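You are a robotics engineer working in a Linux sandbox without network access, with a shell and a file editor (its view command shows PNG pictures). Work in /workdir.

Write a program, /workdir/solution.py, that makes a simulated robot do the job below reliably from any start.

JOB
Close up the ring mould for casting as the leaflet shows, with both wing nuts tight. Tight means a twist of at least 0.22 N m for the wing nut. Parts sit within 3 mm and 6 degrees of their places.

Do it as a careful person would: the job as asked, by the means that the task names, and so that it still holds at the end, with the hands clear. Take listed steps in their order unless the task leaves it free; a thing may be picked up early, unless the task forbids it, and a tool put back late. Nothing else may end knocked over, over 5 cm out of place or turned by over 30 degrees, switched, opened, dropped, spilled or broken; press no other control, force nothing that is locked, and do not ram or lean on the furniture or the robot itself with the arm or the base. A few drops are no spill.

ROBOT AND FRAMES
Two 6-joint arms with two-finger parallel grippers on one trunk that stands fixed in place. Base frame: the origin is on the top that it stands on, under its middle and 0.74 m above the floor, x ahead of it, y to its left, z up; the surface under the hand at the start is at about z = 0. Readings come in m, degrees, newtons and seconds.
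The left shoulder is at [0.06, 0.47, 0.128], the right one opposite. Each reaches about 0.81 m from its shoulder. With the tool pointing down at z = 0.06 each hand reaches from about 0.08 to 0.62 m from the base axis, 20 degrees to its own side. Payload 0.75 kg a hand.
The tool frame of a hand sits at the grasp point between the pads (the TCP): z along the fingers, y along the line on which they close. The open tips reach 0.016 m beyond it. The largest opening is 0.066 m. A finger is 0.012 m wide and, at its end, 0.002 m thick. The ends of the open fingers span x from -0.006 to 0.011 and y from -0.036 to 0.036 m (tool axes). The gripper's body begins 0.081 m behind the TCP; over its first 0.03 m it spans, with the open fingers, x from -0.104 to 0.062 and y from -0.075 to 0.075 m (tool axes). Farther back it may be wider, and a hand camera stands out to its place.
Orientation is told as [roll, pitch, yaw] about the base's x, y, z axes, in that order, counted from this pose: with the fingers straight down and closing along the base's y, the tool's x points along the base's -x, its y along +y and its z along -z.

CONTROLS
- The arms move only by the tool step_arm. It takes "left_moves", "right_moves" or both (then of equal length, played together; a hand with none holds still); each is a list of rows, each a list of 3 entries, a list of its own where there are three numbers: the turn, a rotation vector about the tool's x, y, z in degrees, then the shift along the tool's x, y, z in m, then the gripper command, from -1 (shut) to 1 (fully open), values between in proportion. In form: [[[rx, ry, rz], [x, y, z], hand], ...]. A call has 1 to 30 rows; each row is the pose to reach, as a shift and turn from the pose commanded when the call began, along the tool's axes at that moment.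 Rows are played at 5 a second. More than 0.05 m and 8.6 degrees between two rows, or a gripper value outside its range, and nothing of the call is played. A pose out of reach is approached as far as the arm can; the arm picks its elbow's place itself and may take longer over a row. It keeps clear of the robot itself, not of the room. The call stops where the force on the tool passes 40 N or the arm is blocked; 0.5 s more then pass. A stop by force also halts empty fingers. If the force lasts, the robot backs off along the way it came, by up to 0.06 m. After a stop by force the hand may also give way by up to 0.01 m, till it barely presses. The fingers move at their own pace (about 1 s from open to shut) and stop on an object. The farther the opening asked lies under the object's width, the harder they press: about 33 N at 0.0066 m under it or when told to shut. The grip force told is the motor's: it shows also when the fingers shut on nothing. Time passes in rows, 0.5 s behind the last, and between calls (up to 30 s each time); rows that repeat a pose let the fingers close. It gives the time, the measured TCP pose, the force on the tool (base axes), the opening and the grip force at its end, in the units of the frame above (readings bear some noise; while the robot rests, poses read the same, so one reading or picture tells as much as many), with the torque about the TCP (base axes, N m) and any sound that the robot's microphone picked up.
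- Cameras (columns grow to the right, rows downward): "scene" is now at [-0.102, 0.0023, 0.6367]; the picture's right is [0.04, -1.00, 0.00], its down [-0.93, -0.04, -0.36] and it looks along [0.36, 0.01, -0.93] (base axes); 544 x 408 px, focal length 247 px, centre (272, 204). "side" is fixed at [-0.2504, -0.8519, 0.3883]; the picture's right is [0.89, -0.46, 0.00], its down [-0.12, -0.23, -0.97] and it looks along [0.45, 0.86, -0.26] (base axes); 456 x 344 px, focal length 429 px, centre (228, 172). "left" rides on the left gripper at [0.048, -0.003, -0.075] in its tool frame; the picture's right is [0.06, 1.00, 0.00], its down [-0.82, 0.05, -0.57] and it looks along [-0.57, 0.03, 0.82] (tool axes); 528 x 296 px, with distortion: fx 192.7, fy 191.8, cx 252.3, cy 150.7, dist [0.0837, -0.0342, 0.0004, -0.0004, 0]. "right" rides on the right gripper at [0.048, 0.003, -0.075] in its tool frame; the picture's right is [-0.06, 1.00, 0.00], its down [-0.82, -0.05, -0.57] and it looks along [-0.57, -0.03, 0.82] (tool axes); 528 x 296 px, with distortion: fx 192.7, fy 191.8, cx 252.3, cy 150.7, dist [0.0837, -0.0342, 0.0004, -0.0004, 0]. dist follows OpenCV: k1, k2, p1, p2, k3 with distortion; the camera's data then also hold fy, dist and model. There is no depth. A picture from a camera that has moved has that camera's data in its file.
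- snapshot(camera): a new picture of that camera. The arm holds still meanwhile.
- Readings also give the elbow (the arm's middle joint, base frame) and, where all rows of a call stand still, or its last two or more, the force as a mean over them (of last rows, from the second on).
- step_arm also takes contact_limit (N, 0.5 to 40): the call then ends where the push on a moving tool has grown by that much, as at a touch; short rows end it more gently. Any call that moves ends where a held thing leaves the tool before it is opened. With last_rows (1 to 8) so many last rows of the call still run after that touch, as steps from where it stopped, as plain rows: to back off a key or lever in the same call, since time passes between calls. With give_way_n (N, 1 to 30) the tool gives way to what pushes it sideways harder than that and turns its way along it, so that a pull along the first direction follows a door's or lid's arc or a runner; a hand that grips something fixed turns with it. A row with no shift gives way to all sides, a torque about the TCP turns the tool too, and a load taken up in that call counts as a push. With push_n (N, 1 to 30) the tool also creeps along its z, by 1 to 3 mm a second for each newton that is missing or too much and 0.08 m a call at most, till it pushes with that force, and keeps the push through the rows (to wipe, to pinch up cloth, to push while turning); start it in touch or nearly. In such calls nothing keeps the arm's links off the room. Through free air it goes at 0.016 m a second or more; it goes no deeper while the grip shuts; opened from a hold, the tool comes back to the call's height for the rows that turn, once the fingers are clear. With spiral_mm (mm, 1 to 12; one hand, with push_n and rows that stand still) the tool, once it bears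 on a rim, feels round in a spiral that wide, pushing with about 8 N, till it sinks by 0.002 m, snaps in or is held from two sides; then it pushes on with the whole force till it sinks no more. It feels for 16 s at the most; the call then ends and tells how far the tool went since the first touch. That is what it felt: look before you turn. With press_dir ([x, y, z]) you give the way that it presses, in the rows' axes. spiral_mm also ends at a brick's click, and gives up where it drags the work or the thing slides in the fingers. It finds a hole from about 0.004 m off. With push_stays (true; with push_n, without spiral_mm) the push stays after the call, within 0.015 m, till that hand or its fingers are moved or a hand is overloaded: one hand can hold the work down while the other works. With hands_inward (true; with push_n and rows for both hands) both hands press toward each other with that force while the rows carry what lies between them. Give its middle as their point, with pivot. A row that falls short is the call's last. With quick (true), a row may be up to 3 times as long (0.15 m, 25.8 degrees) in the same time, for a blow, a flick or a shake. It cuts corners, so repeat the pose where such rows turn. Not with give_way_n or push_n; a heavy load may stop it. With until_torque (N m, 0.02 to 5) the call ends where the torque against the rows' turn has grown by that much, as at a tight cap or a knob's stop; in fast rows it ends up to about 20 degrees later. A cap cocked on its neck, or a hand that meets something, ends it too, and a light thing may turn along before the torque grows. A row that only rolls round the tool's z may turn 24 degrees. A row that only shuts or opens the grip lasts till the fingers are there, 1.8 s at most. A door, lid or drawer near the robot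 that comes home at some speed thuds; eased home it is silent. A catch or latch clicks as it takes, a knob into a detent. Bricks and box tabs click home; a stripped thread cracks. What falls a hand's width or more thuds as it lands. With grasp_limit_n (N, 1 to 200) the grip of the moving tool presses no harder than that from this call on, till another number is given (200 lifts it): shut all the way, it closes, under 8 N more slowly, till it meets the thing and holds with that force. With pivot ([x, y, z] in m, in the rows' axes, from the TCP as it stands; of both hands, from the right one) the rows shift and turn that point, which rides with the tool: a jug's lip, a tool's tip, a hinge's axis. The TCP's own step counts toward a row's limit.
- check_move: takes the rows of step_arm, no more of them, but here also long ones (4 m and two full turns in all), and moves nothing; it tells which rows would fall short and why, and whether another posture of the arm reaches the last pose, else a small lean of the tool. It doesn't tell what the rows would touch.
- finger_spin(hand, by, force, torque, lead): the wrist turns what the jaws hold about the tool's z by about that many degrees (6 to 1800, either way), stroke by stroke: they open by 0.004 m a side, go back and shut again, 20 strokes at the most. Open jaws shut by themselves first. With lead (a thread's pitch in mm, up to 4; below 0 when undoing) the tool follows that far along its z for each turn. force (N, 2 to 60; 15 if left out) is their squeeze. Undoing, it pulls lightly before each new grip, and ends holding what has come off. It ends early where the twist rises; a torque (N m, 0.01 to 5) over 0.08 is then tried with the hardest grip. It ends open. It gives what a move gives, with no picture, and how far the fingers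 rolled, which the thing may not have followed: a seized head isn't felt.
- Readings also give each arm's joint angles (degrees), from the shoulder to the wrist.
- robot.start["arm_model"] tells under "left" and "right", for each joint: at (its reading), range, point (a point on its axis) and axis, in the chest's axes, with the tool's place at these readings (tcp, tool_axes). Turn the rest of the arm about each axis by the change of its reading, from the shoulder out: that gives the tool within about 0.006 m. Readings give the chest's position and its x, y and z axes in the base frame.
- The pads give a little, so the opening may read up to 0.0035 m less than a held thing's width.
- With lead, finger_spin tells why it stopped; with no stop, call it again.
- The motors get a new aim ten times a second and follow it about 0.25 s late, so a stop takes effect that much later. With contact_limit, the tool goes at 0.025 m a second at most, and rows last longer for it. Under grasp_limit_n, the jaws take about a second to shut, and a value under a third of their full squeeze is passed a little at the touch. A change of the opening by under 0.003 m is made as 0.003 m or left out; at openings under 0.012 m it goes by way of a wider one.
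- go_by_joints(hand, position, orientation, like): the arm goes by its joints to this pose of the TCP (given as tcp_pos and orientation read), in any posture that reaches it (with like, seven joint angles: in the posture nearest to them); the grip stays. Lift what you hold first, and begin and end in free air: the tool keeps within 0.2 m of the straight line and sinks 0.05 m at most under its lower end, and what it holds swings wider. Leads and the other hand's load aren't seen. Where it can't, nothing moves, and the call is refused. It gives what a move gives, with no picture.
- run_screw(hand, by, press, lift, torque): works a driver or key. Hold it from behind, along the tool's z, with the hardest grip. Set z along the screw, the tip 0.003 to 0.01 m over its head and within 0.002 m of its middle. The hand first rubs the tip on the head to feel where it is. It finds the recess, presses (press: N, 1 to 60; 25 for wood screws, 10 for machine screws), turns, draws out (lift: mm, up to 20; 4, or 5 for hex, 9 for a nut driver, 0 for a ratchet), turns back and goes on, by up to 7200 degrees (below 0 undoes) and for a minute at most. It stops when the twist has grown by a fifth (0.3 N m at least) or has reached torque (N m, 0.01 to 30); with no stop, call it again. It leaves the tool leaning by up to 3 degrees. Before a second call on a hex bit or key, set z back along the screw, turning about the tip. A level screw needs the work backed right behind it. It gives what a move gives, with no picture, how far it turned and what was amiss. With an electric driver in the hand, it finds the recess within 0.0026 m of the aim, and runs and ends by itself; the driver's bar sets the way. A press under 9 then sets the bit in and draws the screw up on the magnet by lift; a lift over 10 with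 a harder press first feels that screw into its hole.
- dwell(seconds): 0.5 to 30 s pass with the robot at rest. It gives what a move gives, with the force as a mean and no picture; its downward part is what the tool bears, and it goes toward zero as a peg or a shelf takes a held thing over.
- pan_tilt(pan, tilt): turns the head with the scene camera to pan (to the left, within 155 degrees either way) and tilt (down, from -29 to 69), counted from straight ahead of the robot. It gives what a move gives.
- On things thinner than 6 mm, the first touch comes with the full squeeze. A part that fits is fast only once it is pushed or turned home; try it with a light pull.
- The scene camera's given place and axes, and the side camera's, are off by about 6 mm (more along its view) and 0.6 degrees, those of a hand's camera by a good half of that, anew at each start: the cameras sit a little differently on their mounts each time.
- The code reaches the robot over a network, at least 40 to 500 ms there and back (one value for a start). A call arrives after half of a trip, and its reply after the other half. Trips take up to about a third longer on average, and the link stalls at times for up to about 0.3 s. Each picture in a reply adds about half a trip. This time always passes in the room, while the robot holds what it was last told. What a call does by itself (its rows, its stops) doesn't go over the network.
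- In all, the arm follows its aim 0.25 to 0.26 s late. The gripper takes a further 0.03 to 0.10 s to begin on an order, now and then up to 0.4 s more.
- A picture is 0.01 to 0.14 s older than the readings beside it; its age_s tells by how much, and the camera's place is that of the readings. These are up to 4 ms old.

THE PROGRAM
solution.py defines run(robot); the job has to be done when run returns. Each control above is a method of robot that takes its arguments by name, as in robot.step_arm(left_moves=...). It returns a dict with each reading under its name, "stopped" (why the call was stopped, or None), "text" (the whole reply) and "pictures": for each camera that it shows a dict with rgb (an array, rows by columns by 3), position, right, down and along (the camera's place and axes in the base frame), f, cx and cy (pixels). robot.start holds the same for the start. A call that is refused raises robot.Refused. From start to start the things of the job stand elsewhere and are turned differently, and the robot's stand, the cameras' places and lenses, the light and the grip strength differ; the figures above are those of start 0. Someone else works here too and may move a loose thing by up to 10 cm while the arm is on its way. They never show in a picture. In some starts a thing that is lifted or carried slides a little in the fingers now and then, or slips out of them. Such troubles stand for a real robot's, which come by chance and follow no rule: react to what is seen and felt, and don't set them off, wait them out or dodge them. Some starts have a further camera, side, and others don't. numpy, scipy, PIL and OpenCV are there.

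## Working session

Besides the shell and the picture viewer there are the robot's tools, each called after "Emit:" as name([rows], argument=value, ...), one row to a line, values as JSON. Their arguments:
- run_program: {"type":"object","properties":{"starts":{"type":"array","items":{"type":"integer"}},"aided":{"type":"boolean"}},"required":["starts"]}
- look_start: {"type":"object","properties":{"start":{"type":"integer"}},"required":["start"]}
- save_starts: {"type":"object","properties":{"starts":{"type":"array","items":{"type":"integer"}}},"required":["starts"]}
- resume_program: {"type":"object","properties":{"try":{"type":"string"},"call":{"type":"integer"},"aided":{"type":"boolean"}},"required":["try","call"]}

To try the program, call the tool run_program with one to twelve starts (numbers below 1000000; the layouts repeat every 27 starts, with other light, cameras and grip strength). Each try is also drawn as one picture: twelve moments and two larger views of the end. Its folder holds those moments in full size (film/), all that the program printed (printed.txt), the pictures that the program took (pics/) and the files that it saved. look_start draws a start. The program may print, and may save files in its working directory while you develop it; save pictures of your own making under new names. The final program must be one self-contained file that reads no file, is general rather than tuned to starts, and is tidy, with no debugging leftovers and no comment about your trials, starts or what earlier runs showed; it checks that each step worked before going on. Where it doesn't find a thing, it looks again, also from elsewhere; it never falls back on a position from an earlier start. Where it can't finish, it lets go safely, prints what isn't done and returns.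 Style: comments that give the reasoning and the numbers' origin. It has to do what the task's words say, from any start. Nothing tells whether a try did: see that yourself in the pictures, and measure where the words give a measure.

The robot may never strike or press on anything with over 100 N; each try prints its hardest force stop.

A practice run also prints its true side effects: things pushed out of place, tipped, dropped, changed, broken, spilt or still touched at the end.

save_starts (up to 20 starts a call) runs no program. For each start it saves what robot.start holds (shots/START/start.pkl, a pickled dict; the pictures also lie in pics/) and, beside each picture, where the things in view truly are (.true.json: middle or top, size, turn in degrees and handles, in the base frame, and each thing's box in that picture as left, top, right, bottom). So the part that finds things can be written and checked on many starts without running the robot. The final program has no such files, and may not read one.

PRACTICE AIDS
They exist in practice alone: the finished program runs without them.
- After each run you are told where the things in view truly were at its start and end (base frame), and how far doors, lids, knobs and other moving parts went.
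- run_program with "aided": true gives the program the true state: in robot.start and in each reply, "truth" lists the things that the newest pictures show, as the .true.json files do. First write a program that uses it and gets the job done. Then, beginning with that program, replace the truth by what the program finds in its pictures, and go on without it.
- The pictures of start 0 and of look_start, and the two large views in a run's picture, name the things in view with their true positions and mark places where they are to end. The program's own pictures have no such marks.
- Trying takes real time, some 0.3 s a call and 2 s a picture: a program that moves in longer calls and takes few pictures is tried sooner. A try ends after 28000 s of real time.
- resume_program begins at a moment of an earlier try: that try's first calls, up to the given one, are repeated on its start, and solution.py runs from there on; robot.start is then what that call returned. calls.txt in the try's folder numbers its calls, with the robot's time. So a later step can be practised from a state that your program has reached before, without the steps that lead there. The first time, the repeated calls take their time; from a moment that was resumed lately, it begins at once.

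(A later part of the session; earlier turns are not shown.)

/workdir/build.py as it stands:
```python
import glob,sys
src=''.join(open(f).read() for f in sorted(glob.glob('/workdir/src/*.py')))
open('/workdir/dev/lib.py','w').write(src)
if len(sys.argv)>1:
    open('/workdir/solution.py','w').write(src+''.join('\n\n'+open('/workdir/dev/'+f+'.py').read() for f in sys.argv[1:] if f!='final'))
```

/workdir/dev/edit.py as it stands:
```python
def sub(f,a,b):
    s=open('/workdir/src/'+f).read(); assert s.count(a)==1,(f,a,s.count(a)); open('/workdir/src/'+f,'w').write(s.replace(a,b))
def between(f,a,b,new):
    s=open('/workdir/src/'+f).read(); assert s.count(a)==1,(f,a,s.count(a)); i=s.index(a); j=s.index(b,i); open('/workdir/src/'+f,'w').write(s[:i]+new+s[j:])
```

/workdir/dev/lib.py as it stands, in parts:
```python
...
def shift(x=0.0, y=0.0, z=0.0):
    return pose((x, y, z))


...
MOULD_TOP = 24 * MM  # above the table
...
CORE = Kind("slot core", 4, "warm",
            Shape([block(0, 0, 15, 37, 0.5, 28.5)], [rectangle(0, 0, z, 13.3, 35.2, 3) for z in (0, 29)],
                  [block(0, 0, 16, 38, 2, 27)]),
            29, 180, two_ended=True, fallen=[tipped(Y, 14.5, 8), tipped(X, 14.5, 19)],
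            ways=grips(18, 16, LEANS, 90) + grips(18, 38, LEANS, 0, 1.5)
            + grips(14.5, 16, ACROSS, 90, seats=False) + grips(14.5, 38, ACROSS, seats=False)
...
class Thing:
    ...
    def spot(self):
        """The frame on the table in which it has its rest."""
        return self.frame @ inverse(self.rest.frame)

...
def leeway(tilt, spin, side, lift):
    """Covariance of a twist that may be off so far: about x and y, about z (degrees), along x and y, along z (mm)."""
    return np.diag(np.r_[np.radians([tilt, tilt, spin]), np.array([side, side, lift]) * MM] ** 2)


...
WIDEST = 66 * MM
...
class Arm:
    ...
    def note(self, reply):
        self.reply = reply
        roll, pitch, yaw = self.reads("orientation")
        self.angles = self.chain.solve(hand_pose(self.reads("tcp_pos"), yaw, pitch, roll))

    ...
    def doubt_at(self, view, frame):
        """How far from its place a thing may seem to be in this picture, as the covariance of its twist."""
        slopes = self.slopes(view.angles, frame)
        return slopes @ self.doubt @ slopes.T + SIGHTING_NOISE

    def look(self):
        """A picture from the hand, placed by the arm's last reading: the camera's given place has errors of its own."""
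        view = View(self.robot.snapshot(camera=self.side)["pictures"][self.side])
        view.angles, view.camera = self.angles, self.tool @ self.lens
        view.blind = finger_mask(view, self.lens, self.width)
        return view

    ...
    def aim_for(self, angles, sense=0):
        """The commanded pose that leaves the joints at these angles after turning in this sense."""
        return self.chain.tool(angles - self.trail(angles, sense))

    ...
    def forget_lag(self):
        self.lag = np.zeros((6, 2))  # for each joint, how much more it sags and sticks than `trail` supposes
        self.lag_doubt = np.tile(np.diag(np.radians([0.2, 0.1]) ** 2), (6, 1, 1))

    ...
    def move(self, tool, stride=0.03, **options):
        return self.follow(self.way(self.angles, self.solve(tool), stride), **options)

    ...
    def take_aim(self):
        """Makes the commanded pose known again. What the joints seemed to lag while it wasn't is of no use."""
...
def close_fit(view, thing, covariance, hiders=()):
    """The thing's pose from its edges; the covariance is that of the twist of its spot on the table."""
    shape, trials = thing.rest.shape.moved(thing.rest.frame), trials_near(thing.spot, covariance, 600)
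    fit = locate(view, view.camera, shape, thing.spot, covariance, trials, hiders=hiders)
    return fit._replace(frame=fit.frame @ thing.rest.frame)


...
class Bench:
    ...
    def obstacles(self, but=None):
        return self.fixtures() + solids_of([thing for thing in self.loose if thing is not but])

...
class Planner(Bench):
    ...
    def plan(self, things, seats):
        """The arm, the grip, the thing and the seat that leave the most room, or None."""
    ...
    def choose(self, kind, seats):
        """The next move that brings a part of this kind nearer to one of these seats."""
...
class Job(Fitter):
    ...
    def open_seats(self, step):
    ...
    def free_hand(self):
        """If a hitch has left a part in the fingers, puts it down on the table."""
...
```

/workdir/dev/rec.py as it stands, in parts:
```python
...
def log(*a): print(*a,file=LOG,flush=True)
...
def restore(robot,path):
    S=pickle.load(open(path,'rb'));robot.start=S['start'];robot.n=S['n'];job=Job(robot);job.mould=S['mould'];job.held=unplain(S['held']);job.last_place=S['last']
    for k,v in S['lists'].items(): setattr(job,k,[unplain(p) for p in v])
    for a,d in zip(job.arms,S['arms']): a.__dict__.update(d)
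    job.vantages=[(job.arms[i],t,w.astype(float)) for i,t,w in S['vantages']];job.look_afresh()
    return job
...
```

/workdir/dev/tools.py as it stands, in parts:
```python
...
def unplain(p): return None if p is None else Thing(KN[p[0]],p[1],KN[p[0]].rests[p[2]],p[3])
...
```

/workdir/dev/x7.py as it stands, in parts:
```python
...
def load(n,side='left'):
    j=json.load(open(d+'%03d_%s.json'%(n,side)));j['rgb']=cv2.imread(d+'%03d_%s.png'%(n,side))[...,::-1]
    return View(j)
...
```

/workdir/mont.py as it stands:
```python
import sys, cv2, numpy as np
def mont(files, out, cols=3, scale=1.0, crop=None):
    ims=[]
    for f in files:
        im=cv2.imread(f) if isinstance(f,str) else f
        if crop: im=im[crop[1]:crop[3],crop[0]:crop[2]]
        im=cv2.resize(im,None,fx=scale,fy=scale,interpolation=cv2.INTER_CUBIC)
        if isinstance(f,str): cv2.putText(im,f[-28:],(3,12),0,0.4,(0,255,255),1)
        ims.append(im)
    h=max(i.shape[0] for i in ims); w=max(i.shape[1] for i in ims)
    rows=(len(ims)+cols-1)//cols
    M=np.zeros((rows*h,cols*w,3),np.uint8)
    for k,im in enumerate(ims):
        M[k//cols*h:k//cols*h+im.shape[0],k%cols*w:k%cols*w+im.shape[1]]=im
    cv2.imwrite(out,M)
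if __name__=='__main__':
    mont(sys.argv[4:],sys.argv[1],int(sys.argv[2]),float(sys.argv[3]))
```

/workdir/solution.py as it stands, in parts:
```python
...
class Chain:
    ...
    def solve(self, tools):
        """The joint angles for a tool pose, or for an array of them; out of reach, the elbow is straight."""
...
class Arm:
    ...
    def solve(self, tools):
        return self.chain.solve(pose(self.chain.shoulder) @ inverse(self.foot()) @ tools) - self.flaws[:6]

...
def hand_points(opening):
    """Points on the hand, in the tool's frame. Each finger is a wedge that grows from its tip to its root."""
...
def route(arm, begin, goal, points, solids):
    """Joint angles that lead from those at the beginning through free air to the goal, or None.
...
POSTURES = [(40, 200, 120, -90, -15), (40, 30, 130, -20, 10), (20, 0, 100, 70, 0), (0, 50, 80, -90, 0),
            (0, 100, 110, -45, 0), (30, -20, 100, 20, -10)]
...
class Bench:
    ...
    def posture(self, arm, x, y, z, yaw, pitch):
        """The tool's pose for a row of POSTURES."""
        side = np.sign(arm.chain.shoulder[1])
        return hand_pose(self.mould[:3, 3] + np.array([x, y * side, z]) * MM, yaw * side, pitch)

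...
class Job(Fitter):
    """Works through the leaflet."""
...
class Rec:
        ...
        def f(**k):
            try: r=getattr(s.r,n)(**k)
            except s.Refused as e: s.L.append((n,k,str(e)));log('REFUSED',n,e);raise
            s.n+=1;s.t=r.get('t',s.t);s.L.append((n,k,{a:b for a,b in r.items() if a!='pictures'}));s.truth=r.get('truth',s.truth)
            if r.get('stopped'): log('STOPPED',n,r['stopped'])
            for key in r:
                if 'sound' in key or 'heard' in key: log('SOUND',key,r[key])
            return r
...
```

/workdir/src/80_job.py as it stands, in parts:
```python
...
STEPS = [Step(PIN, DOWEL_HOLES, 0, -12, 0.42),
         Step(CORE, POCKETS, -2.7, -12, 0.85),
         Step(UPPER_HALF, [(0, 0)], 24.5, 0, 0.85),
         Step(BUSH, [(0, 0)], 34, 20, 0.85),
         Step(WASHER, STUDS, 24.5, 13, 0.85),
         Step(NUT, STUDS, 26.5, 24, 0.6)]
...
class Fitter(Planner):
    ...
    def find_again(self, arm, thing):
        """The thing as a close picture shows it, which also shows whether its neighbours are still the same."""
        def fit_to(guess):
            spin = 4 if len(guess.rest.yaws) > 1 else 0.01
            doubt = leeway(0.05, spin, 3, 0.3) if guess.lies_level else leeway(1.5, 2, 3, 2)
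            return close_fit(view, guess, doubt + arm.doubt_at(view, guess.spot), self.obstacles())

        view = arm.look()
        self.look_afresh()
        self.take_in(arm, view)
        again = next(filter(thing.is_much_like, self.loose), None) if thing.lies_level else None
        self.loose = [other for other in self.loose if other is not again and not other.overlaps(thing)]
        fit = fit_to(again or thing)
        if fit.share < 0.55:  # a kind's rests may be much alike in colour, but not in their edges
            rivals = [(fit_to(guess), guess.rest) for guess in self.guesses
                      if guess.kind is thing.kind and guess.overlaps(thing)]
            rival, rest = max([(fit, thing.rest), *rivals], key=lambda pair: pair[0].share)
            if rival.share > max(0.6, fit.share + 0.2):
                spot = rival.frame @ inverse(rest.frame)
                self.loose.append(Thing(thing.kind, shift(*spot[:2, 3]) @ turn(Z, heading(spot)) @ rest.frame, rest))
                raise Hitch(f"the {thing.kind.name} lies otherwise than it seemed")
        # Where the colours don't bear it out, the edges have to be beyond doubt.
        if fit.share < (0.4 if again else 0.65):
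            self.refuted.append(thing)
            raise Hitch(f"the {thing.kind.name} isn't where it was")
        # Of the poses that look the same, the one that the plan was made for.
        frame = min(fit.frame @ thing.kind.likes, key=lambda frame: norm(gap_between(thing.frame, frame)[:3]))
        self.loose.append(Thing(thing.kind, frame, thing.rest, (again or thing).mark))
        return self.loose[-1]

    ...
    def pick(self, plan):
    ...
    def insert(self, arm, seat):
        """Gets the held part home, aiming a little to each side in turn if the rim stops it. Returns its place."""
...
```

```bash
cd /workdir && python3 - <<'E'
import sys; sys.path.insert(0,'dev')
from edit import *
sub('80_job.py','''            doubt = leeway(0.05, spin, 3, 0.3) if guess.lies_level else leeway(1.5, 2, 3, 2)
            return close_fit(view, guess, doubt + arm.doubt_at(view, guess.spot), self.obstacles())

        view = arm.look()
''','''            doubt = leeway(0.05, spin, 3, 0.3) if guess.lies_level else leeway(1.5, 2, 3, 2)
            doubt = leeway(0.3, 0.5, 0.7, 0.5) if is_placed else doubt
            return close_fit(view, guess, doubt + arm.doubt_at(view, guess.spot), self.obstacles())

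        # A core on the mould has just been placed by four pictures, which tell more than this one.
        is_placed = thing.kind is CORE and thing.spot[2, 3] > MOULD_TOP / 2
        view = arm.look()
''')
sub('80_job.py','(0.4 if again else 0.65)','(0.4 if again or is_placed else 0.65)')
E
cat > dev/n12.py <<'E'
def main(robot):
    now=dict(robot.start)
    job=restore(robot,'/workdir/runs/051_start5402/cp/89.pkl');robot.n=0
    for arm in job.arms:
        arm.note(now);arm.forget_lag();arm.opening=WIDEST;arm.aim,arm.adrift=arm.aim_for(arm.angles),True
    for arm in job.arms:
        arm.take_aim()
    arm=job.arms[1];arm.move(shift(z=0.06)@arm.tool)
    job.carrier=arm;job.lost=99;step=STEPS[1]
    for _ in range(3):
        try:
            job.free_hand();plan=job.choose(CORE,job.open_seats(step));job.pick(plan)
            (job.fit if plan.seat.depth else job.set_down)(plan.arm,plan.seat);break
        except Hitch as h: log('trouble',h)
E
python3 build.py rec hooks n12
```

```text
(no output)
```

Emit:
resume_program(try="049_start5402", call=153, aided=true)

```text
start 5402: the program ran to its end; ended at 415 s after 38 calls; force stops 0; side effects: none; picture: runs/052_start5402/film.png
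truly, at the start (base frame, m): dowel pin middle [0.112, 0.204, 0.016], turned -133.0 degrees; dowel pin middle [0.158, 0.263, 0.016], turned -56.0 degrees; slot core middle [0.217, 0.179, 0.015], turned -98.0 degrees; slot core middle [0.296, 0.125, 0.015], turned 173.0 degrees; slot core middle [0.012, 0.139, 0.015], turned -147.0 degrees; slot core middle [0.284, 0.476, 0.015], turned 114.0 degrees; upper mould half middle [0.229, -0.277, 0.017], turned -72.0 degrees; pouring bush middle [0.282, 0.399, 0.02], turned -144.0 degrees; thick washer middle [-0.038, 0.262, 0.003], turned 29.0 degrees; thick washer middle [0.107, -0.143, 0.003], turned 105.0 degrees; wing nut middle [0.209, -0.096, 0.011], turned -54.0 degrees; wing nut middle [0.058, -0.317, 0.011], turned 34.0 degrees; mould leaflet middle [0.46, 0.122, 0.133], turned -86.0 degrees; dowel holder middle [0.206, 0.32, 0.008], turned -90.0 degrees; aluminium ingot middle [0.451, 0.395, 0.016], turned 3.0 degrees
truly, at the end (base frame, m): dowel pin middle [0.183, 0.129, 0.028], turned -59.0 degrees; dowel pin middle [0.109, -0.029, 0.028], turned -41.0 degrees; slot core middle [0.217, 0.179, 0.015], turned -98.0 degrees; slot core middle [0.174, 0.015, 0.027], turned -90.0 degrees; slot core middle [0.012, 0.139, 0.015], turned -147.0 degrees; slot core middle [0.284, 0.476, 0.015], turned 114.0 degrees; upper mould half middle [0.229, -0.277, 0.017], turned -72.0 degrees; pouring bush middle [0.282, 0.399, 0.02], turned -144.0 degrees; thick washer middle [-0.038, 0.262, 0.003], turned 29.0 degrees; thick washer middle [0.107, -0.143, 0.003], turned 105.0 degrees; wing nut middle [0.209, -0.096, 0.011], turned -54.0 degrees; wing nut middle [0.058, -0.317, 0.011], turned 34.0 degrees; mould leaflet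 middle [0.46, 0.122, 0.133], turned -86.0 degrees; raw d-ring middle [0.253, -0.625, 0.027], turned -90.0 degrees; raw rectangle ring middle [0.21, -0.625, 0.025], turned -90.0 degrees; raw slider middle [0.167, -0.625, 0.026], turned -90.0 degrees
```

```bash
cd /workdir; grep -v "take_in" $(ls -d runs/* | tail -1)/log.txt | cut -c1-220
```

```text
  sight left [ 0.02  0.02  0.04 -0.13 -0.11  0.21] sh 0.82 mk 0.25
  sight left [-0.    0.11 -0.03  0.15 -0.07  0.2 ] sh 0.84 mk 0.20
  sight left [ 0.11  0.02 -0.03  0.24  0.    0.02] sh 0.89 mk 0.36
  sight left [ 0.05  0.23 -0.04  0.12  0.2  -0.51] sh 0.85 mk 0.26
ON MOULD ['coreL(167,84)0.84 tilt 25 T[0.1 0.3 1.3] tilt 64 yaw -90.0'] 5s
PLAN slot core left -14.9 lean 48 cost 4.7 open 52 coreL(167,84)0.84 -> [171.17  14.68  11.96] 8.2s call 13
  again [ 0.13 -0.26  0.27  0.43 -0.06 -0.06] sh 0.91 mk 0.36 from plan [ 0.13 -0.26  0.27  0.37 -0.14 -0.11] T[-0.3  0.3  1.4] tilt 64 yaw -90.0
  reached [ 0.13  0.03 -0.16  0.05  0.43  0.1 ] [-1.1 -0.9  3.2]
  noted [-0.  0.  0.] T[-0.3 -0.1  1.4] tilt 64 yaw -90.0
  picked 0.0373 32.6 hold [-0.13 -0.04 -0.19  0.    0.07 -0.72]
  sight left [ 0.09  0.2   0.02  0.25 -0.25  0.14] sh 0.97 mk 0.33
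  hold [0. 0. 0. 0. 0. 0.] 0.0373 T[ 0.5 -0.   1.3] tilt 1 yaw -91.0
  tilt [0. 0. 0. 0. 0. 0.] T[ 0.5 -0.   1.3] tilt 1 yaw -91.0
  lined 3 [0.71 0.16 2.77]
  lowered [-0.11 -0.65 -1.1 ] [ 1.5 -1.4  2.7]
  sight left [ 0.08  0.15  0.02  0.13 -0.41 -0.  ] sh 0.97 mk 0.39
  seat [ 0.35 -0.06 -0.03 -0.09 -0.55 -0.76] sh 1.00 mk 0.48 T[-0.  -0.   0.5] tilt 0 yaw -90.0 t 415.0
END t 415.0 calls 38 real 78 cpu 11 MB 200
```

```bash
cd /workdir && python3 build.py final && cat > dev/x13.py <<'E'
from tools import *
class R: pass
seen=set()
for p in sorted(glob.glob('runs/0[34]*/cp'),reverse=True):
    lay=int(p.split('start')[1].split('/')[0])%27
    cps=sorted(glob.glob(p+'/*.pkl'),key=lambda f:int(f.split('/')[-1][:-4]))
    if lay in seen or len(cps)<6: continue
    try:
        S=pickle.load(open(cps[4],'rb'));r=R();r.start=S['start'];job=Job(r)
    except Exception as e: continue
    seen.add(lay);job.mould=S['mould']
    for k,v in S['lists'].items(): setattr(job,k,[unplain(q) for q in v])
    res=[]
    for a,d in zip(job.arms,S['arms']):
        a.__dict__.update(d);ang=a.angles
        for ps in POSTURES[1:5]:
            g=job.posture(a,*ps);ok=route(a,ang,g,hand_points(WIDEST),job.obstacles()) is not None;res.append(int(ok));ang=a.solve(g)
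    print(lay,job.mould[:2,3],res,flush=True)
E
timeout 100 python3 dev/x13.py; awk 'length>120' solution.py; python3 -m pyflakes solution.py 2>&1 | head; python3 -c "import ast;ast.parse(open('solution.py').read())"; diff keep/final_v2.py solution.py | grep -c '^[<>]'
```

```text
14 [0.2 0. ] [1, 1, 1, 1, 1, 1, 1, 1]
6 [0.2 0. ] [1, 1, 1, 1, 1, 1, 1, 1]
24 [ 0.19 -0.05] [1, 1, 1, 1, 1, 1, 1, 1]
17 [0.15 0.05] [1, 1, 1, 1, 1, 1, 1, 1]
25 [ 0.2 -0. ] [1, 1, 1, 1, 1, 1, 1, 1]
9 [0.19 0.05] [1, 1, 1, 1, 1, 1, 1, 1]
7 [ 0.15 -0.05] [1, 1, 1, 1, 1, 1, 1, 1]
3 [ 0.2 -0. ] [1, 1, 1, 1, 1, 1, 1, 1]
2 [0.15 0.05] [1, 1, 1, 1, 1, 1, 1, 1]
1 [0.19 0.  ] [1, 1, 1, 1, 1, 1, 1, 1]
0 [0.15 0.05] [1, 1, 1, 1, 1, 1, 1, 1]
21 [0.19 0.05] [1, 1, 1, 1, 1, 1, 1, 1]
20 [0.19 0.  ] [1, 1, 1, 1, 1, 1, 1, 1]
11 [0.2  0.05] [1, 1, 1, 1, 1, 1, 1, 1]
4 [ 0.15 -0.05] [1, 1, 1, 1, 1, 1, 1, 1]
23 [ 0.15 -0.  ] [1, 1, 1, 1, 1, 1, 1, 1]
8 [0.19 0.  ] [1, 1, 1, 1, 1, 1, 1, 1]
5 [0.14 0.05] [1, 1, 1, 1, 1, 1, 1, 1]
26 [0.14 0.05] [1, 1, 1, 1, 1, 1, 1, 1]
13 [0.15 0.05] [1, 1, 1, 1, 1, 1, 1, 1]
12 [0.2 0. ] [1, 1, 1, 1, 1, 1, 1, 1]
22 [ 0.2 -0. ] [1, 1, 1, 1, 1, 1, 1, 1]
19 [0.19 0.  ] [1, 1, 1, 1, 1, 1, 1, 1]
18 [0.19 0.  ] [1, 1, 1, 1, 1, 1, 1, 1]
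15 [0.19 0.  ] [1, 1, 1, 1, 1, 1, 1, 1]
python3.13: No module named pyflakes
118
```

```bash
cd /workdir && cp solution.py keep/final_v3.py && cp -r src src_bak_053 && grep -n "truth\|open(\|pickle\|print(" solution.py
```

```text
2194:            print(f"Stopped: {trouble}.")
2196:    print(f"Not done: {', '.join(left)}." if left else "The mould is closed and both wing nuts are tight.")
```

Emit:
run_program(starts=[5408,5411,5412,5420,5421,5429])

```text
start 5408: the program ran to its end; ended at 1081 s after 630 calls; force stops 0; side effects: none; picture: runs/053_start5408/film.png
truly, at the start (base frame, m): dowel pin middle [0.114, 0.191, 0.016], turned -174.0 degrees; dowel pin middle [0.07, 0.095, 0.016], turned 111.0 degrees; slot core middle [0.283, 0.423, 0.015], turned 113.0 degrees; slot core middle [0.082, -0.066, 0.015], turned 127.0 degrees; slot core middle [0.169, 0.294, 0.015], turned -36.0 degrees; slot core middle [0.01, 0.161, 0.015], turned 176.0 degrees; upper mould half middle [0.22, -0.306, 0.017], turned -92.0 degrees; pouring bush middle [0.253, 0.135, 0.02], turned 51.0 degrees; thick washer middle [0.085, 0.035, 0.003], turned 105.0 degrees; thick washer middle [0.321, -0.046, 0.003], turned -111.0 degrees; wing nut middle [-0.009, -0.218, 0.011], turned -74.0 degrees; wing nut middle [0.07, -0.136, 0.011], turned 8.0 degrees; mould leaflet middle [0.485, -0.098, 0.133], turned -98.0 degrees; dowel holder middle [0.256, 0.27, 0.008], turned -90.0 degrees; aluminium ingot middle [0.501, 0.345, 0.016], turned 3.0 degrees; aluminium ingot middle [0.496, 0.42, 0.016], turned -2.0 degrees
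truly, at the end (base frame, m): dowel pin middle [0.233, 0.079, 0.028], turned -159.0 degrees; dowel pin middle [0.159, -0.079, 0.028], turned -126.0 degrees; slot core middle [0.168, -0.035, 0.027], turned -90.0 degrees; slot core middle [0.224, -0.035, 0.027], turned -90.0 degrees; slot core middle [0.168, 0.035, 0.027], turned -90.0 degrees; slot core middle [0.224, 0.035, 0.027], turned -90.0 degrees; upper mould half middle [0.196, -0.001, 0.041], turned -90.0 degrees; pouring bush middle [0.196, 0.0, 0.064], turned -175.0 degrees; thick washer middle [0.196, 0.079, 0.038], turned -32.0 degrees; thick washer middle [0.196, -0.078, 0.038], turned -128.0 degrees; wing nut middle [0.196, 0.079, 0.052], turned 154.0 degrees; wing nut middle [0.196, -0.079, 0.051], turned -34.0 degrees; raw rectangle ring middle [0.26, -0.675, 0.025], turned -90.0 degrees; raw d-ring middle [0.303, -0.675, 0.027], turned -90.0 degrees; raw slider middle [0.217, -0.675, 0.026], turned -90.0 degrees; dowel holder middle [0.256, 0.27, 0.008], turned -90.0 degrees
The mould is closed and both wing nuts are tight.

start 5411: the program ran to its end; ended at 1145 s after 641 calls; force stops 0; side effects: none; picture: runs/053_start5411/film.png
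truly, at the start (base frame, m): dowel pin middle [0.315, 0.132, 0.016], turned 122.0 degrees; dowel pin middle [0.059, 0.207, 0.016], turned -98.0 degrees; slot core middle [0.125, 0.305, 0.015], turned 26.0 degrees; slot core middle [0.321, 0.03, 0.015], turned 32.0 degrees; slot core middle [-0.01, 0.249, 0.015], turned -149.0 degrees; slot core middle [0.079, -0.078, 0.015], turned 146.0 degrees; upper mould half middle [0.283, -0.296, 0.017], turned 164.0 degrees; pouring bush middle [0.331, -0.044, 0.02], turned -30.0 degrees; thick washer middle [0.078, 0.037, 0.003], turned 122.0 degrees; thick washer middle [0.299, -0.101, 0.003], turned 79.0 degrees; wing nut middle [0.066, -0.185, 0.011], turned 0.0 degrees; wing nut middle [0.098, -0.251, 0.011], turned 165.0 degrees; mould leaflet middle [0.495, 0.094, 0.133], turned -83.0 degrees; dowel holder middle [0.256, 0.32, 0.008], turned -90.0 degrees; aluminium ingot middle [0.501, 0.395, 0.016], turned 3.0 degrees; raw d-ring middle [0.303, -0.625, 0.027], turned -90.0 degrees
truly, at the end (base frame, m): dowel pin middle [0.233, 0.129, 0.028], turned -2.0 degrees; dowel pin middle [0.159, -0.029, 0.028], turned 158.0 degrees; slot core middle [0.168, 0.085, 0.027], turned 90.0 degrees; slot core middle [0.224, 0.015, 0.027], turned -90.0 degrees; slot core middle [0.224, 0.085, 0.027], turned -90.0 degrees; slot core middle [0.168, 0.015, 0.027], turned -90.0 degrees; upper mould half middle [0.196, 0.05, 0.041], turned 90.0 degrees; pouring bush middle [0.196, 0.05, 0.064], turned 180.0 degrees; thick washer middle [0.196, 0.13, 0.038], turned 121.0 degrees; thick washer middle [0.196, -0.03, 0.038], turned 154.0 degrees; wing nut middle [0.196, 0.129, 0.052], turned 10.0 degrees; wing nut middle [0.196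, -0.029, 0.052], turned -31.0 degrees; raw rectangle ring middle [0.26, -0.625, 0.025], turned -90.0 degrees; raw d-ring middle [0.303, -0.625, 0.027], turned -90.0 degrees; raw slider middle [0.217, -0.625, 0.026], turned -90.0 degrees; dowel holder middle [0.256, 0.32, 0.008], turned -90.0 degrees
The mould is closed and both wing nuts are tight.

start 5412: the program ran to its end; ended at 545 s after 257 calls; force stops 0; side effects: none; picture: runs/053_start5412/film.png
truly, at the start (base frame, m): dowel pin middle [0.124, 0.213, 0.016], turned -52.0 degrees; dowel pin middle [0.283, 0.122, 0.016], turned 73.0 degrees; slot core middle [0.325, 0.089, 0.015], turned 132.0 degrees; slot core middle [0.264, -0.039, 0.015], turned 97.0 degrees; slot core middle [0.005, 0.228, 0.015], turned 17.0 degrees; slot core middle [0.102, 0.089, 0.015], turned -143.0 degrees; upper mould half middle [0.269, -0.313, 0.017], turned -17.0 degrees; pouring bush middle [0.029, 0.31, 0.02], turned -25.0 degrees; thick washer middle [0.078, -0.318, 0.003], turned 119.0 degrees; thick washer middle [0.115, -0.097, 0.003], turned 171.0 degrees; wing nut middle [0.259, -0.132, 0.011], turned 131.0 degrees; wing nut middle [0.134, -0.15, 0.011], turned 21.0 degrees; mould leaflet middle [0.49, 0.025, 0.133], turned -98.0 degrees; dowel holder middle [0.256, 0.27, 0.008], turned -90.0 degrees; aluminium ingot middle [0.501, 0.345, 0.016], turned 3.0 degrees
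truly, at the end (base frame, m): dowel pin middle [0.233, 0.079, 0.028], turned 112.0 degrees; dowel pin middle [0.159, -0.079, 0.028], turned -108.0 degrees; slot core middle [0.168, 0.035, 0.027], turned 90.0 degrees; slot core middle [0.281, -0.109, 0.015], turned 97.0 degrees; slot core middle [0.224, 0.035, 0.027], turned 90.0 degrees; slot core middle [0.168, -0.035, 0.027], turned 90.0 degrees; upper mould half middle [0.269, -0.313, 0.017], turned -17.0 degrees; pouring bush middle [0.029, 0.31, 0.02], turned -25.0 degrees; thick washer middle [0.078, -0.318, 0.003], turned 119.0 degrees; thick washer middle [0.115, -0.097, 0.003], turned 171.0 degrees; wing nut middle [0.259, -0.132, 0.011], turned 131.0 degrees; wing nut middle [0.134, -0.15, 0.011], turned 21.0 degrees; raw d-ring middle [0.303, -0.675, 0.027], turned -90.0 degrees; raw rectangle ring middle [0.26, -0.675, 0.025], turned -90.0 degrees; raw slider middle [0.217, -0.675, 0.026], turned -90.0 degrees; dowel holder middle [0.256, 0.27, 0.008], turned -90.0 degrees
Stopped: the slot core isn't where it was.
Not done: 1 x upper half not fitted, 1 x slot core not fitted, 1 x pouring bush not fitted, 2 x wing nut not fitted, 2 x washer not fitted, 2 x wing nut not tight.

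start 5420: the program ran to its end; ended at 1090 s after 622 calls; force stops 0; side effects: none; picture: runs/053_start5420/film.png
truly, at the start (base frame, m): dowel pin middle [0.159, 0.163, 0.016], turned 60.0 degrees; dowel pin middle [0.019, 0.143, 0.016], turned 13.0 degrees; slot core middle [0.122, 0.071, 0.015], turned -56.0 degrees; slot core middle [0.317, -0.002, 0.015], turned -143.0 degrees; slot core middle [0.118, 0.177, 0.015], turned 39.0 degrees; slot core middle [0.316, 0.152, 0.015], turned 99.0 degrees; upper mould half middle [0.239, -0.359, 0.017], turned 102.0 degrees; pouring bush middle [0.085, 0.288, 0.016], turned 67.0 degrees; thick washer middle [0.136, -0.125, 0.003], turned 142.0 degrees; thick washer middle [0.105, -0.229, 0.003], turned -112.0 degrees; wing nut middle [0.095, -0.005, 0.011], turned -17.0 degrees; wing nut middle [0.079, -0.15, 0.011], turned 110.0 degrees; aluminium ingot middle [0.496, 0.42, 0.016], turned -2.0 degrees; aluminium ingot middle [0.501, 0.345, 0.016], turned 3.0 degrees; dowel holder middle [0.174, 0.301, 0.008], turned -114.0 degrees; mould leaflet middle [0.489, -0.047, 0.133], turned -90.0 degrees
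truly, at the end (base frame, m): dowel pin middle [0.159, -0.079, 0.028], turned -124.0 degrees; dowel pin middle [0.233, 0.079, 0.028], turned -3.0 degrees; slot core middle [0.168, -0.035, 0.027], turned -90.0 degrees; slot core middle [0.224, -0.035, 0.027], turned -90.0 degrees; slot core middle [0.168, 0.035, 0.027], turned 90.0 degrees; slot core middle [0.224, 0.035, 0.027], turned 90.0 degrees; upper mould half middle [0.196, 0.001, 0.041], turned -90.0 degrees; pouring bush middle [0.196, 0.001, 0.064], turned 10.0 degrees; thick washer middle [0.196, 0.079, 0.038], turned 7.0 degrees; thick washer middle [0.196, -0.079, 0.038], turned -113.0 degrees; wing nut middle [0.196, 0.079, 0.052], turned 8.0 degrees; wing nut middle [0.196, -0.079, 0.052], turned -28.0 degrees; raw rectangle ring middle [0.26, -0.675, 0.025], turned -90.0 degrees; raw d-ring middle [0.303, -0.675, 0.027], turned -90.0 degrees; dowel holder middle [0.174, 0.301, 0.008], turned -114.0 degrees; raw slider middle [0.217, -0.675, 0.026], turned -90.0 degrees
The mould is closed and both wing nuts are tight.

start 5421: the program ran to its end; ended at 1177 s after 610 calls; force stops 1, the hardest at 40 N; side effects: none; picture: runs/053_start5421/film.png
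truly, at the start (base frame, m): dowel pin middle [0.275, 0.249, 0.016], turned 166.0 degrees; dowel pin middle [0.314, 0.198, 0.016], turned 166.0 degrees; slot core middle [0.366, 0.312, 0.015], turned 140.0 degrees; slot core middle [0.167, 0.286, 0.015], turned -62.0 degrees; slot core middle [0.087, 0.17, 0.015], turned 112.0 degrees; slot core middle [0.01, 0.308, 0.015], turned -22.0 degrees; upper mould half middle [0.211, -0.298, 0.017], turned 3.0 degrees; pouring bush middle [0.25, 0.213, 0.016], turned 167.0 degrees; thick washer middle [0.315, 0.111, 0.003], turned 23.0 degrees; thick washer middle [0.027, 0.11, 0.003], turned -68.0 degrees; wing nut middle [0.243, -0.091, 0.011], turned -72.0 degrees; wing nut middle [0.349, -0.174, 0.011], turned 15.0 degrees; raw d-ring middle [0.303, -0.625, 0.027], turned -90.0 degrees; raw rectangle ring middle [0.26, -0.625, 0.025], turned -90.0 degrees; raw slider middle [0.217, -0.625, 0.026], turned -90.0 degrees; aluminium ingot middle [0.496, 0.47, 0.016], turned -2.0 degrees
truly, at the end (base frame, m): dowel pin middle [0.159, -0.029, 0.028], turned 0.0 degrees; dowel pin middle [0.233, 0.129, 0.028], turned -164.0 degrees; slot core middle [0.168, 0.085, 0.027], turned 90.0 degrees; slot core middle [0.224, 0.015, 0.027], turned -90.0 degrees; slot core middle [0.224, 0.085, 0.027], turned 90.0 degrees; slot core middle [0.168, 0.015, 0.027], turned 90.0 degrees; upper mould half middle [0.196, 0.05, 0.041], turned -90.0 degrees; pouring bush middle [0.196, 0.05, 0.064], turned -14.0 degrees; thick washer middle [0.196, 0.128, 0.038], turned -128.0 degrees; wing nut middle [0.196, 0.129, 0.052], turned 9.0 degrees; wing nut middle [0.196, -0.029, 0.051], turned 147.0 degrees; raw rectangle ring middle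 [0.26, -0.625, 0.025], turned -90.0 degrees; raw d-ring middle [0.303, -0.625, 0.027], turned -90.0 degrees; raw slider middle [0.217, -0.625, 0.026], turned -90.0 degrees; dowel holder middle [0.233, 0.335, 0.008], turned -84.0 degrees; raw rectangle ring middle [0.174, -0.625, 0.025], turned -90.0 degrees
The mould is closed and both wing nuts are tight.

start 5429: the program ran to its end; ended at 1020 s after 608 calls; force stops 0; side effects: none; picture: runs/053_start5429/film.png
truly, at the start (base frame, m): dowel pin middle [0.158, 0.263, 0.016], turned -56.0 degrees; slot core middle [0.217, 0.179, 0.015], turned -98.0 degrees; slot core middle [0.296, 0.125, 0.015], turned 173.0 degrees; slot core middle [0.012, 0.139, 0.015], turned -147.0 degrees; slot core middle [0.284, 0.476, 0.015], turned 114.0 degrees; upper mould half middle [0.229, -0.277, 0.017], turned -72.0 degrees; pouring bush middle [0.282, 0.399, 0.02], turned -144.0 degrees; thick washer middle [-0.038, 0.262, 0.003], turned 29.0 degrees; thick washer middle [0.107, -0.143, 0.003], turned 105.0 degrees; wing nut middle [0.209, -0.096, 0.011], turned -54.0 degrees; wing nut middle [0.058, -0.317, 0.011], turned 34.0 degrees; mould leaflet middle [0.46, 0.122, 0.133], turned -86.0 degrees; dowel holder middle [0.206, 0.32, 0.008], turned -90.0 degrees; aluminium ingot middle [0.451, 0.395, 0.016], turned 3.0 degrees; aluminium ingot middle [0.446, 0.47, 0.016], turned -2.0 degrees
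truly, at the end (base frame, m): dowel pin middle [0.183, 0.129, 0.028], turned -58.0 degrees; dowel pin middle [0.109, -0.029, 0.028], turned -101.0 degrees; slot core middle [0.118, 0.015, 0.027], turned -90.0 degrees; slot core middle [0.174, 0.085, 0.027], turned -90.0 degrees; slot core middle [0.174, 0.015, 0.027], turned 90.0 degrees; slot core middle [0.118, 0.085, 0.027], turned 90.0 degrees; upper mould half middle [0.146, 0.05, 0.041], turned -90.0 degrees; pouring bush middle [0.147, 0.05, 0.064], turned 50.0 degrees; thick washer middle [0.145, 0.129, 0.038], turned 44.0 degrees; thick washer middle [0.146, -0.029, 0.038], turned 120.0 degrees; wing nut middle [0.146, -0.029, 0.052], turned 154.0 degrees; wing nut middle [0.146, 0.129, 0.052], turned -172.0 degrees; raw d-ring middle [0.253, -0.625, 0.027], turned -90.0 degrees; raw rectangle ring middle [0.21, -0.625, 0.025], turned -90.0 degrees; raw slider middle [0.167, -0.625, 0.026], turned -90.0 degrees; dowel holder middle [0.206, 0.32, 0.008], turned -90.0 degrees
The mould is closed and both wing nuts are tight.
```

```bash
cd /workdir; ls runs/053_start5412/pics | wc -l; ls runs/053_start5412/pics | tail -70 | tr '\n' ' '; tail -80 runs/053_start5412/calls.txt | tr '\n' ';'; cat dev/x6.py
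```

```text
130
158_left.json 158_left.png 172_left.json 172_left.png 175_left.json 175_left.png 182_left.json 182_left.png 185_left.json 185_left.png 199_left.json 199_left.png 203_left.json 203_left.png 210_left.json 210_left.png 215_left.json 215_left.png 237_left.json 237_left.png 244_right.json 244_right.png 246_right.json 246_right.png 248_right.json 248_right.png 250_right.json 250_right.png 253_right.json 253_right.png 255_right.json 255_right.png 257_right.json 257_right.png 259_right.json 259_right.png 261_right.json 261_right.png 263_right.json 263_right.png 266_right.json 266_right.png 268_right.json 268_right.png 270_right.json 270_right.png 272_right.json 272_right.png 274_right.json 274_right.png 276_right.json 276_right.png 278_right.json 278_right.png 281_right.json 281_right.png 283_right.json 283_right.png 285_right.json 285_right.png 287_right.json 287_right.png 289_right.json 289_right.png 291_right.json 291_right.png 293_right.json 293_right.png 296_right.json 296_right.png 178 387.0 s step_arm;179 387.3 s snapshot;180 389.1 s step_arm;181 390.3 s step_arm;182 391.6 s step_arm;183 393.4 s step_arm;184 394.6 s step_arm;185 396.0 s step_arm;186 397.3 s step_arm;187 399.1 s step_arm;188 400.5 s step_arm;189 402.0 s step_arm;190 403.2 s step_arm;191 404.4 s step_arm;192 405.6 s step_arm;193 406.9 s step_arm;194 408.2 s step_arm;195 409.4 s step_arm;196 410.6 s step_arm;197 411.8 s step_arm;198 413.4 s step_arm;199 415.8 s step_arm;200 416.1 s snapshot;201 420.8 s step_arm;202 423.6 s step_arm;203 427.3 s step_arm;204 430.9 s step_arm;205 434.5 s step_arm;206 434.8 s snapshot;207 437.9 s step_arm;208 438.2 s snapshot;209 442.4 s step_arm;210 442.6 s snapshot;211 445.5 s step_arm;212 445.9 s snapshot;213 450.0 s step_arm;214 450.3 s snapshot;215 453.1 s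 step_arm;216 453.5 s snapshot;217 457.7 s step_arm;218 458.0 s snapshot;219 461.0 s step_arm;220 461.3 s snapshot;221 466.6 s step_arm;222 466.9 s snapshot;223 469.8 s step_arm;224 470.1 s snapshot;225 474.3 s step_arm;226 474.6 s snapshot;227 477.5 s step_arm;228 477.9 s snapshot;229 482.3 s step_arm;230 482.6 s snapshot;231 485.5 s step_arm;232 485.8 s snapshot;233 489.9 s step_arm;234 490.2 s snapshot;235 493.2 s step_arm;236 493.5 s snapshot;237 498.8 s step_arm;238 499.2 s snapshot;239 502.0 s step_arm;240 502.3 s snapshot;241 507.1 s step_arm;242 507.4 s snapshot;243 510.5 s step_arm;244 510.8 s snapshot;245 515.6 s step_arm;246 515.9 s snapshot;247 518.9 s step_arm;248 519.2 s snapshot;249 524.4 s step_arm;250 524.8 s snapshot;251 527.9 s step_arm;252 528.2 s snapshot;253 533.2 s step_arm;254 533.5 s snapshot;255 537.7 s step_arm;256 541.3 s step_arm;257 544.9 s step_arm;import glob,cv2,numpy as np,sys,os
d=sys.argv[1];lo,hi=int(sys.argv[2]),int(sys.argv[3])
F=sorted(((int(os.path.basename(f).split('_')[0]),f) for f in glob.glob(d+'/pics/*.png') if 'scene' not in f and 'side' not in f))
F=[x for x in F if lo<=x[0]<=hi];print([x[0] for x in F])
ims=[]
for n,f in F:
    im=cv2.imread(f)[20:230,130:390];im=(255*(im/255.)**0.8).astype(np.uint8);cv2.putText(im,os.path.basename(f)[:-4],(3,14),0,0.5,(0,255,255),1);ims.append(im)
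while len(ims)%7: ims.append(ims[0]*0)
cv2.imwrite(sys.argv[4],np.vstack([np.hstack(ims[i:i+7]) for i in range(0,len(ims),7)]))
```

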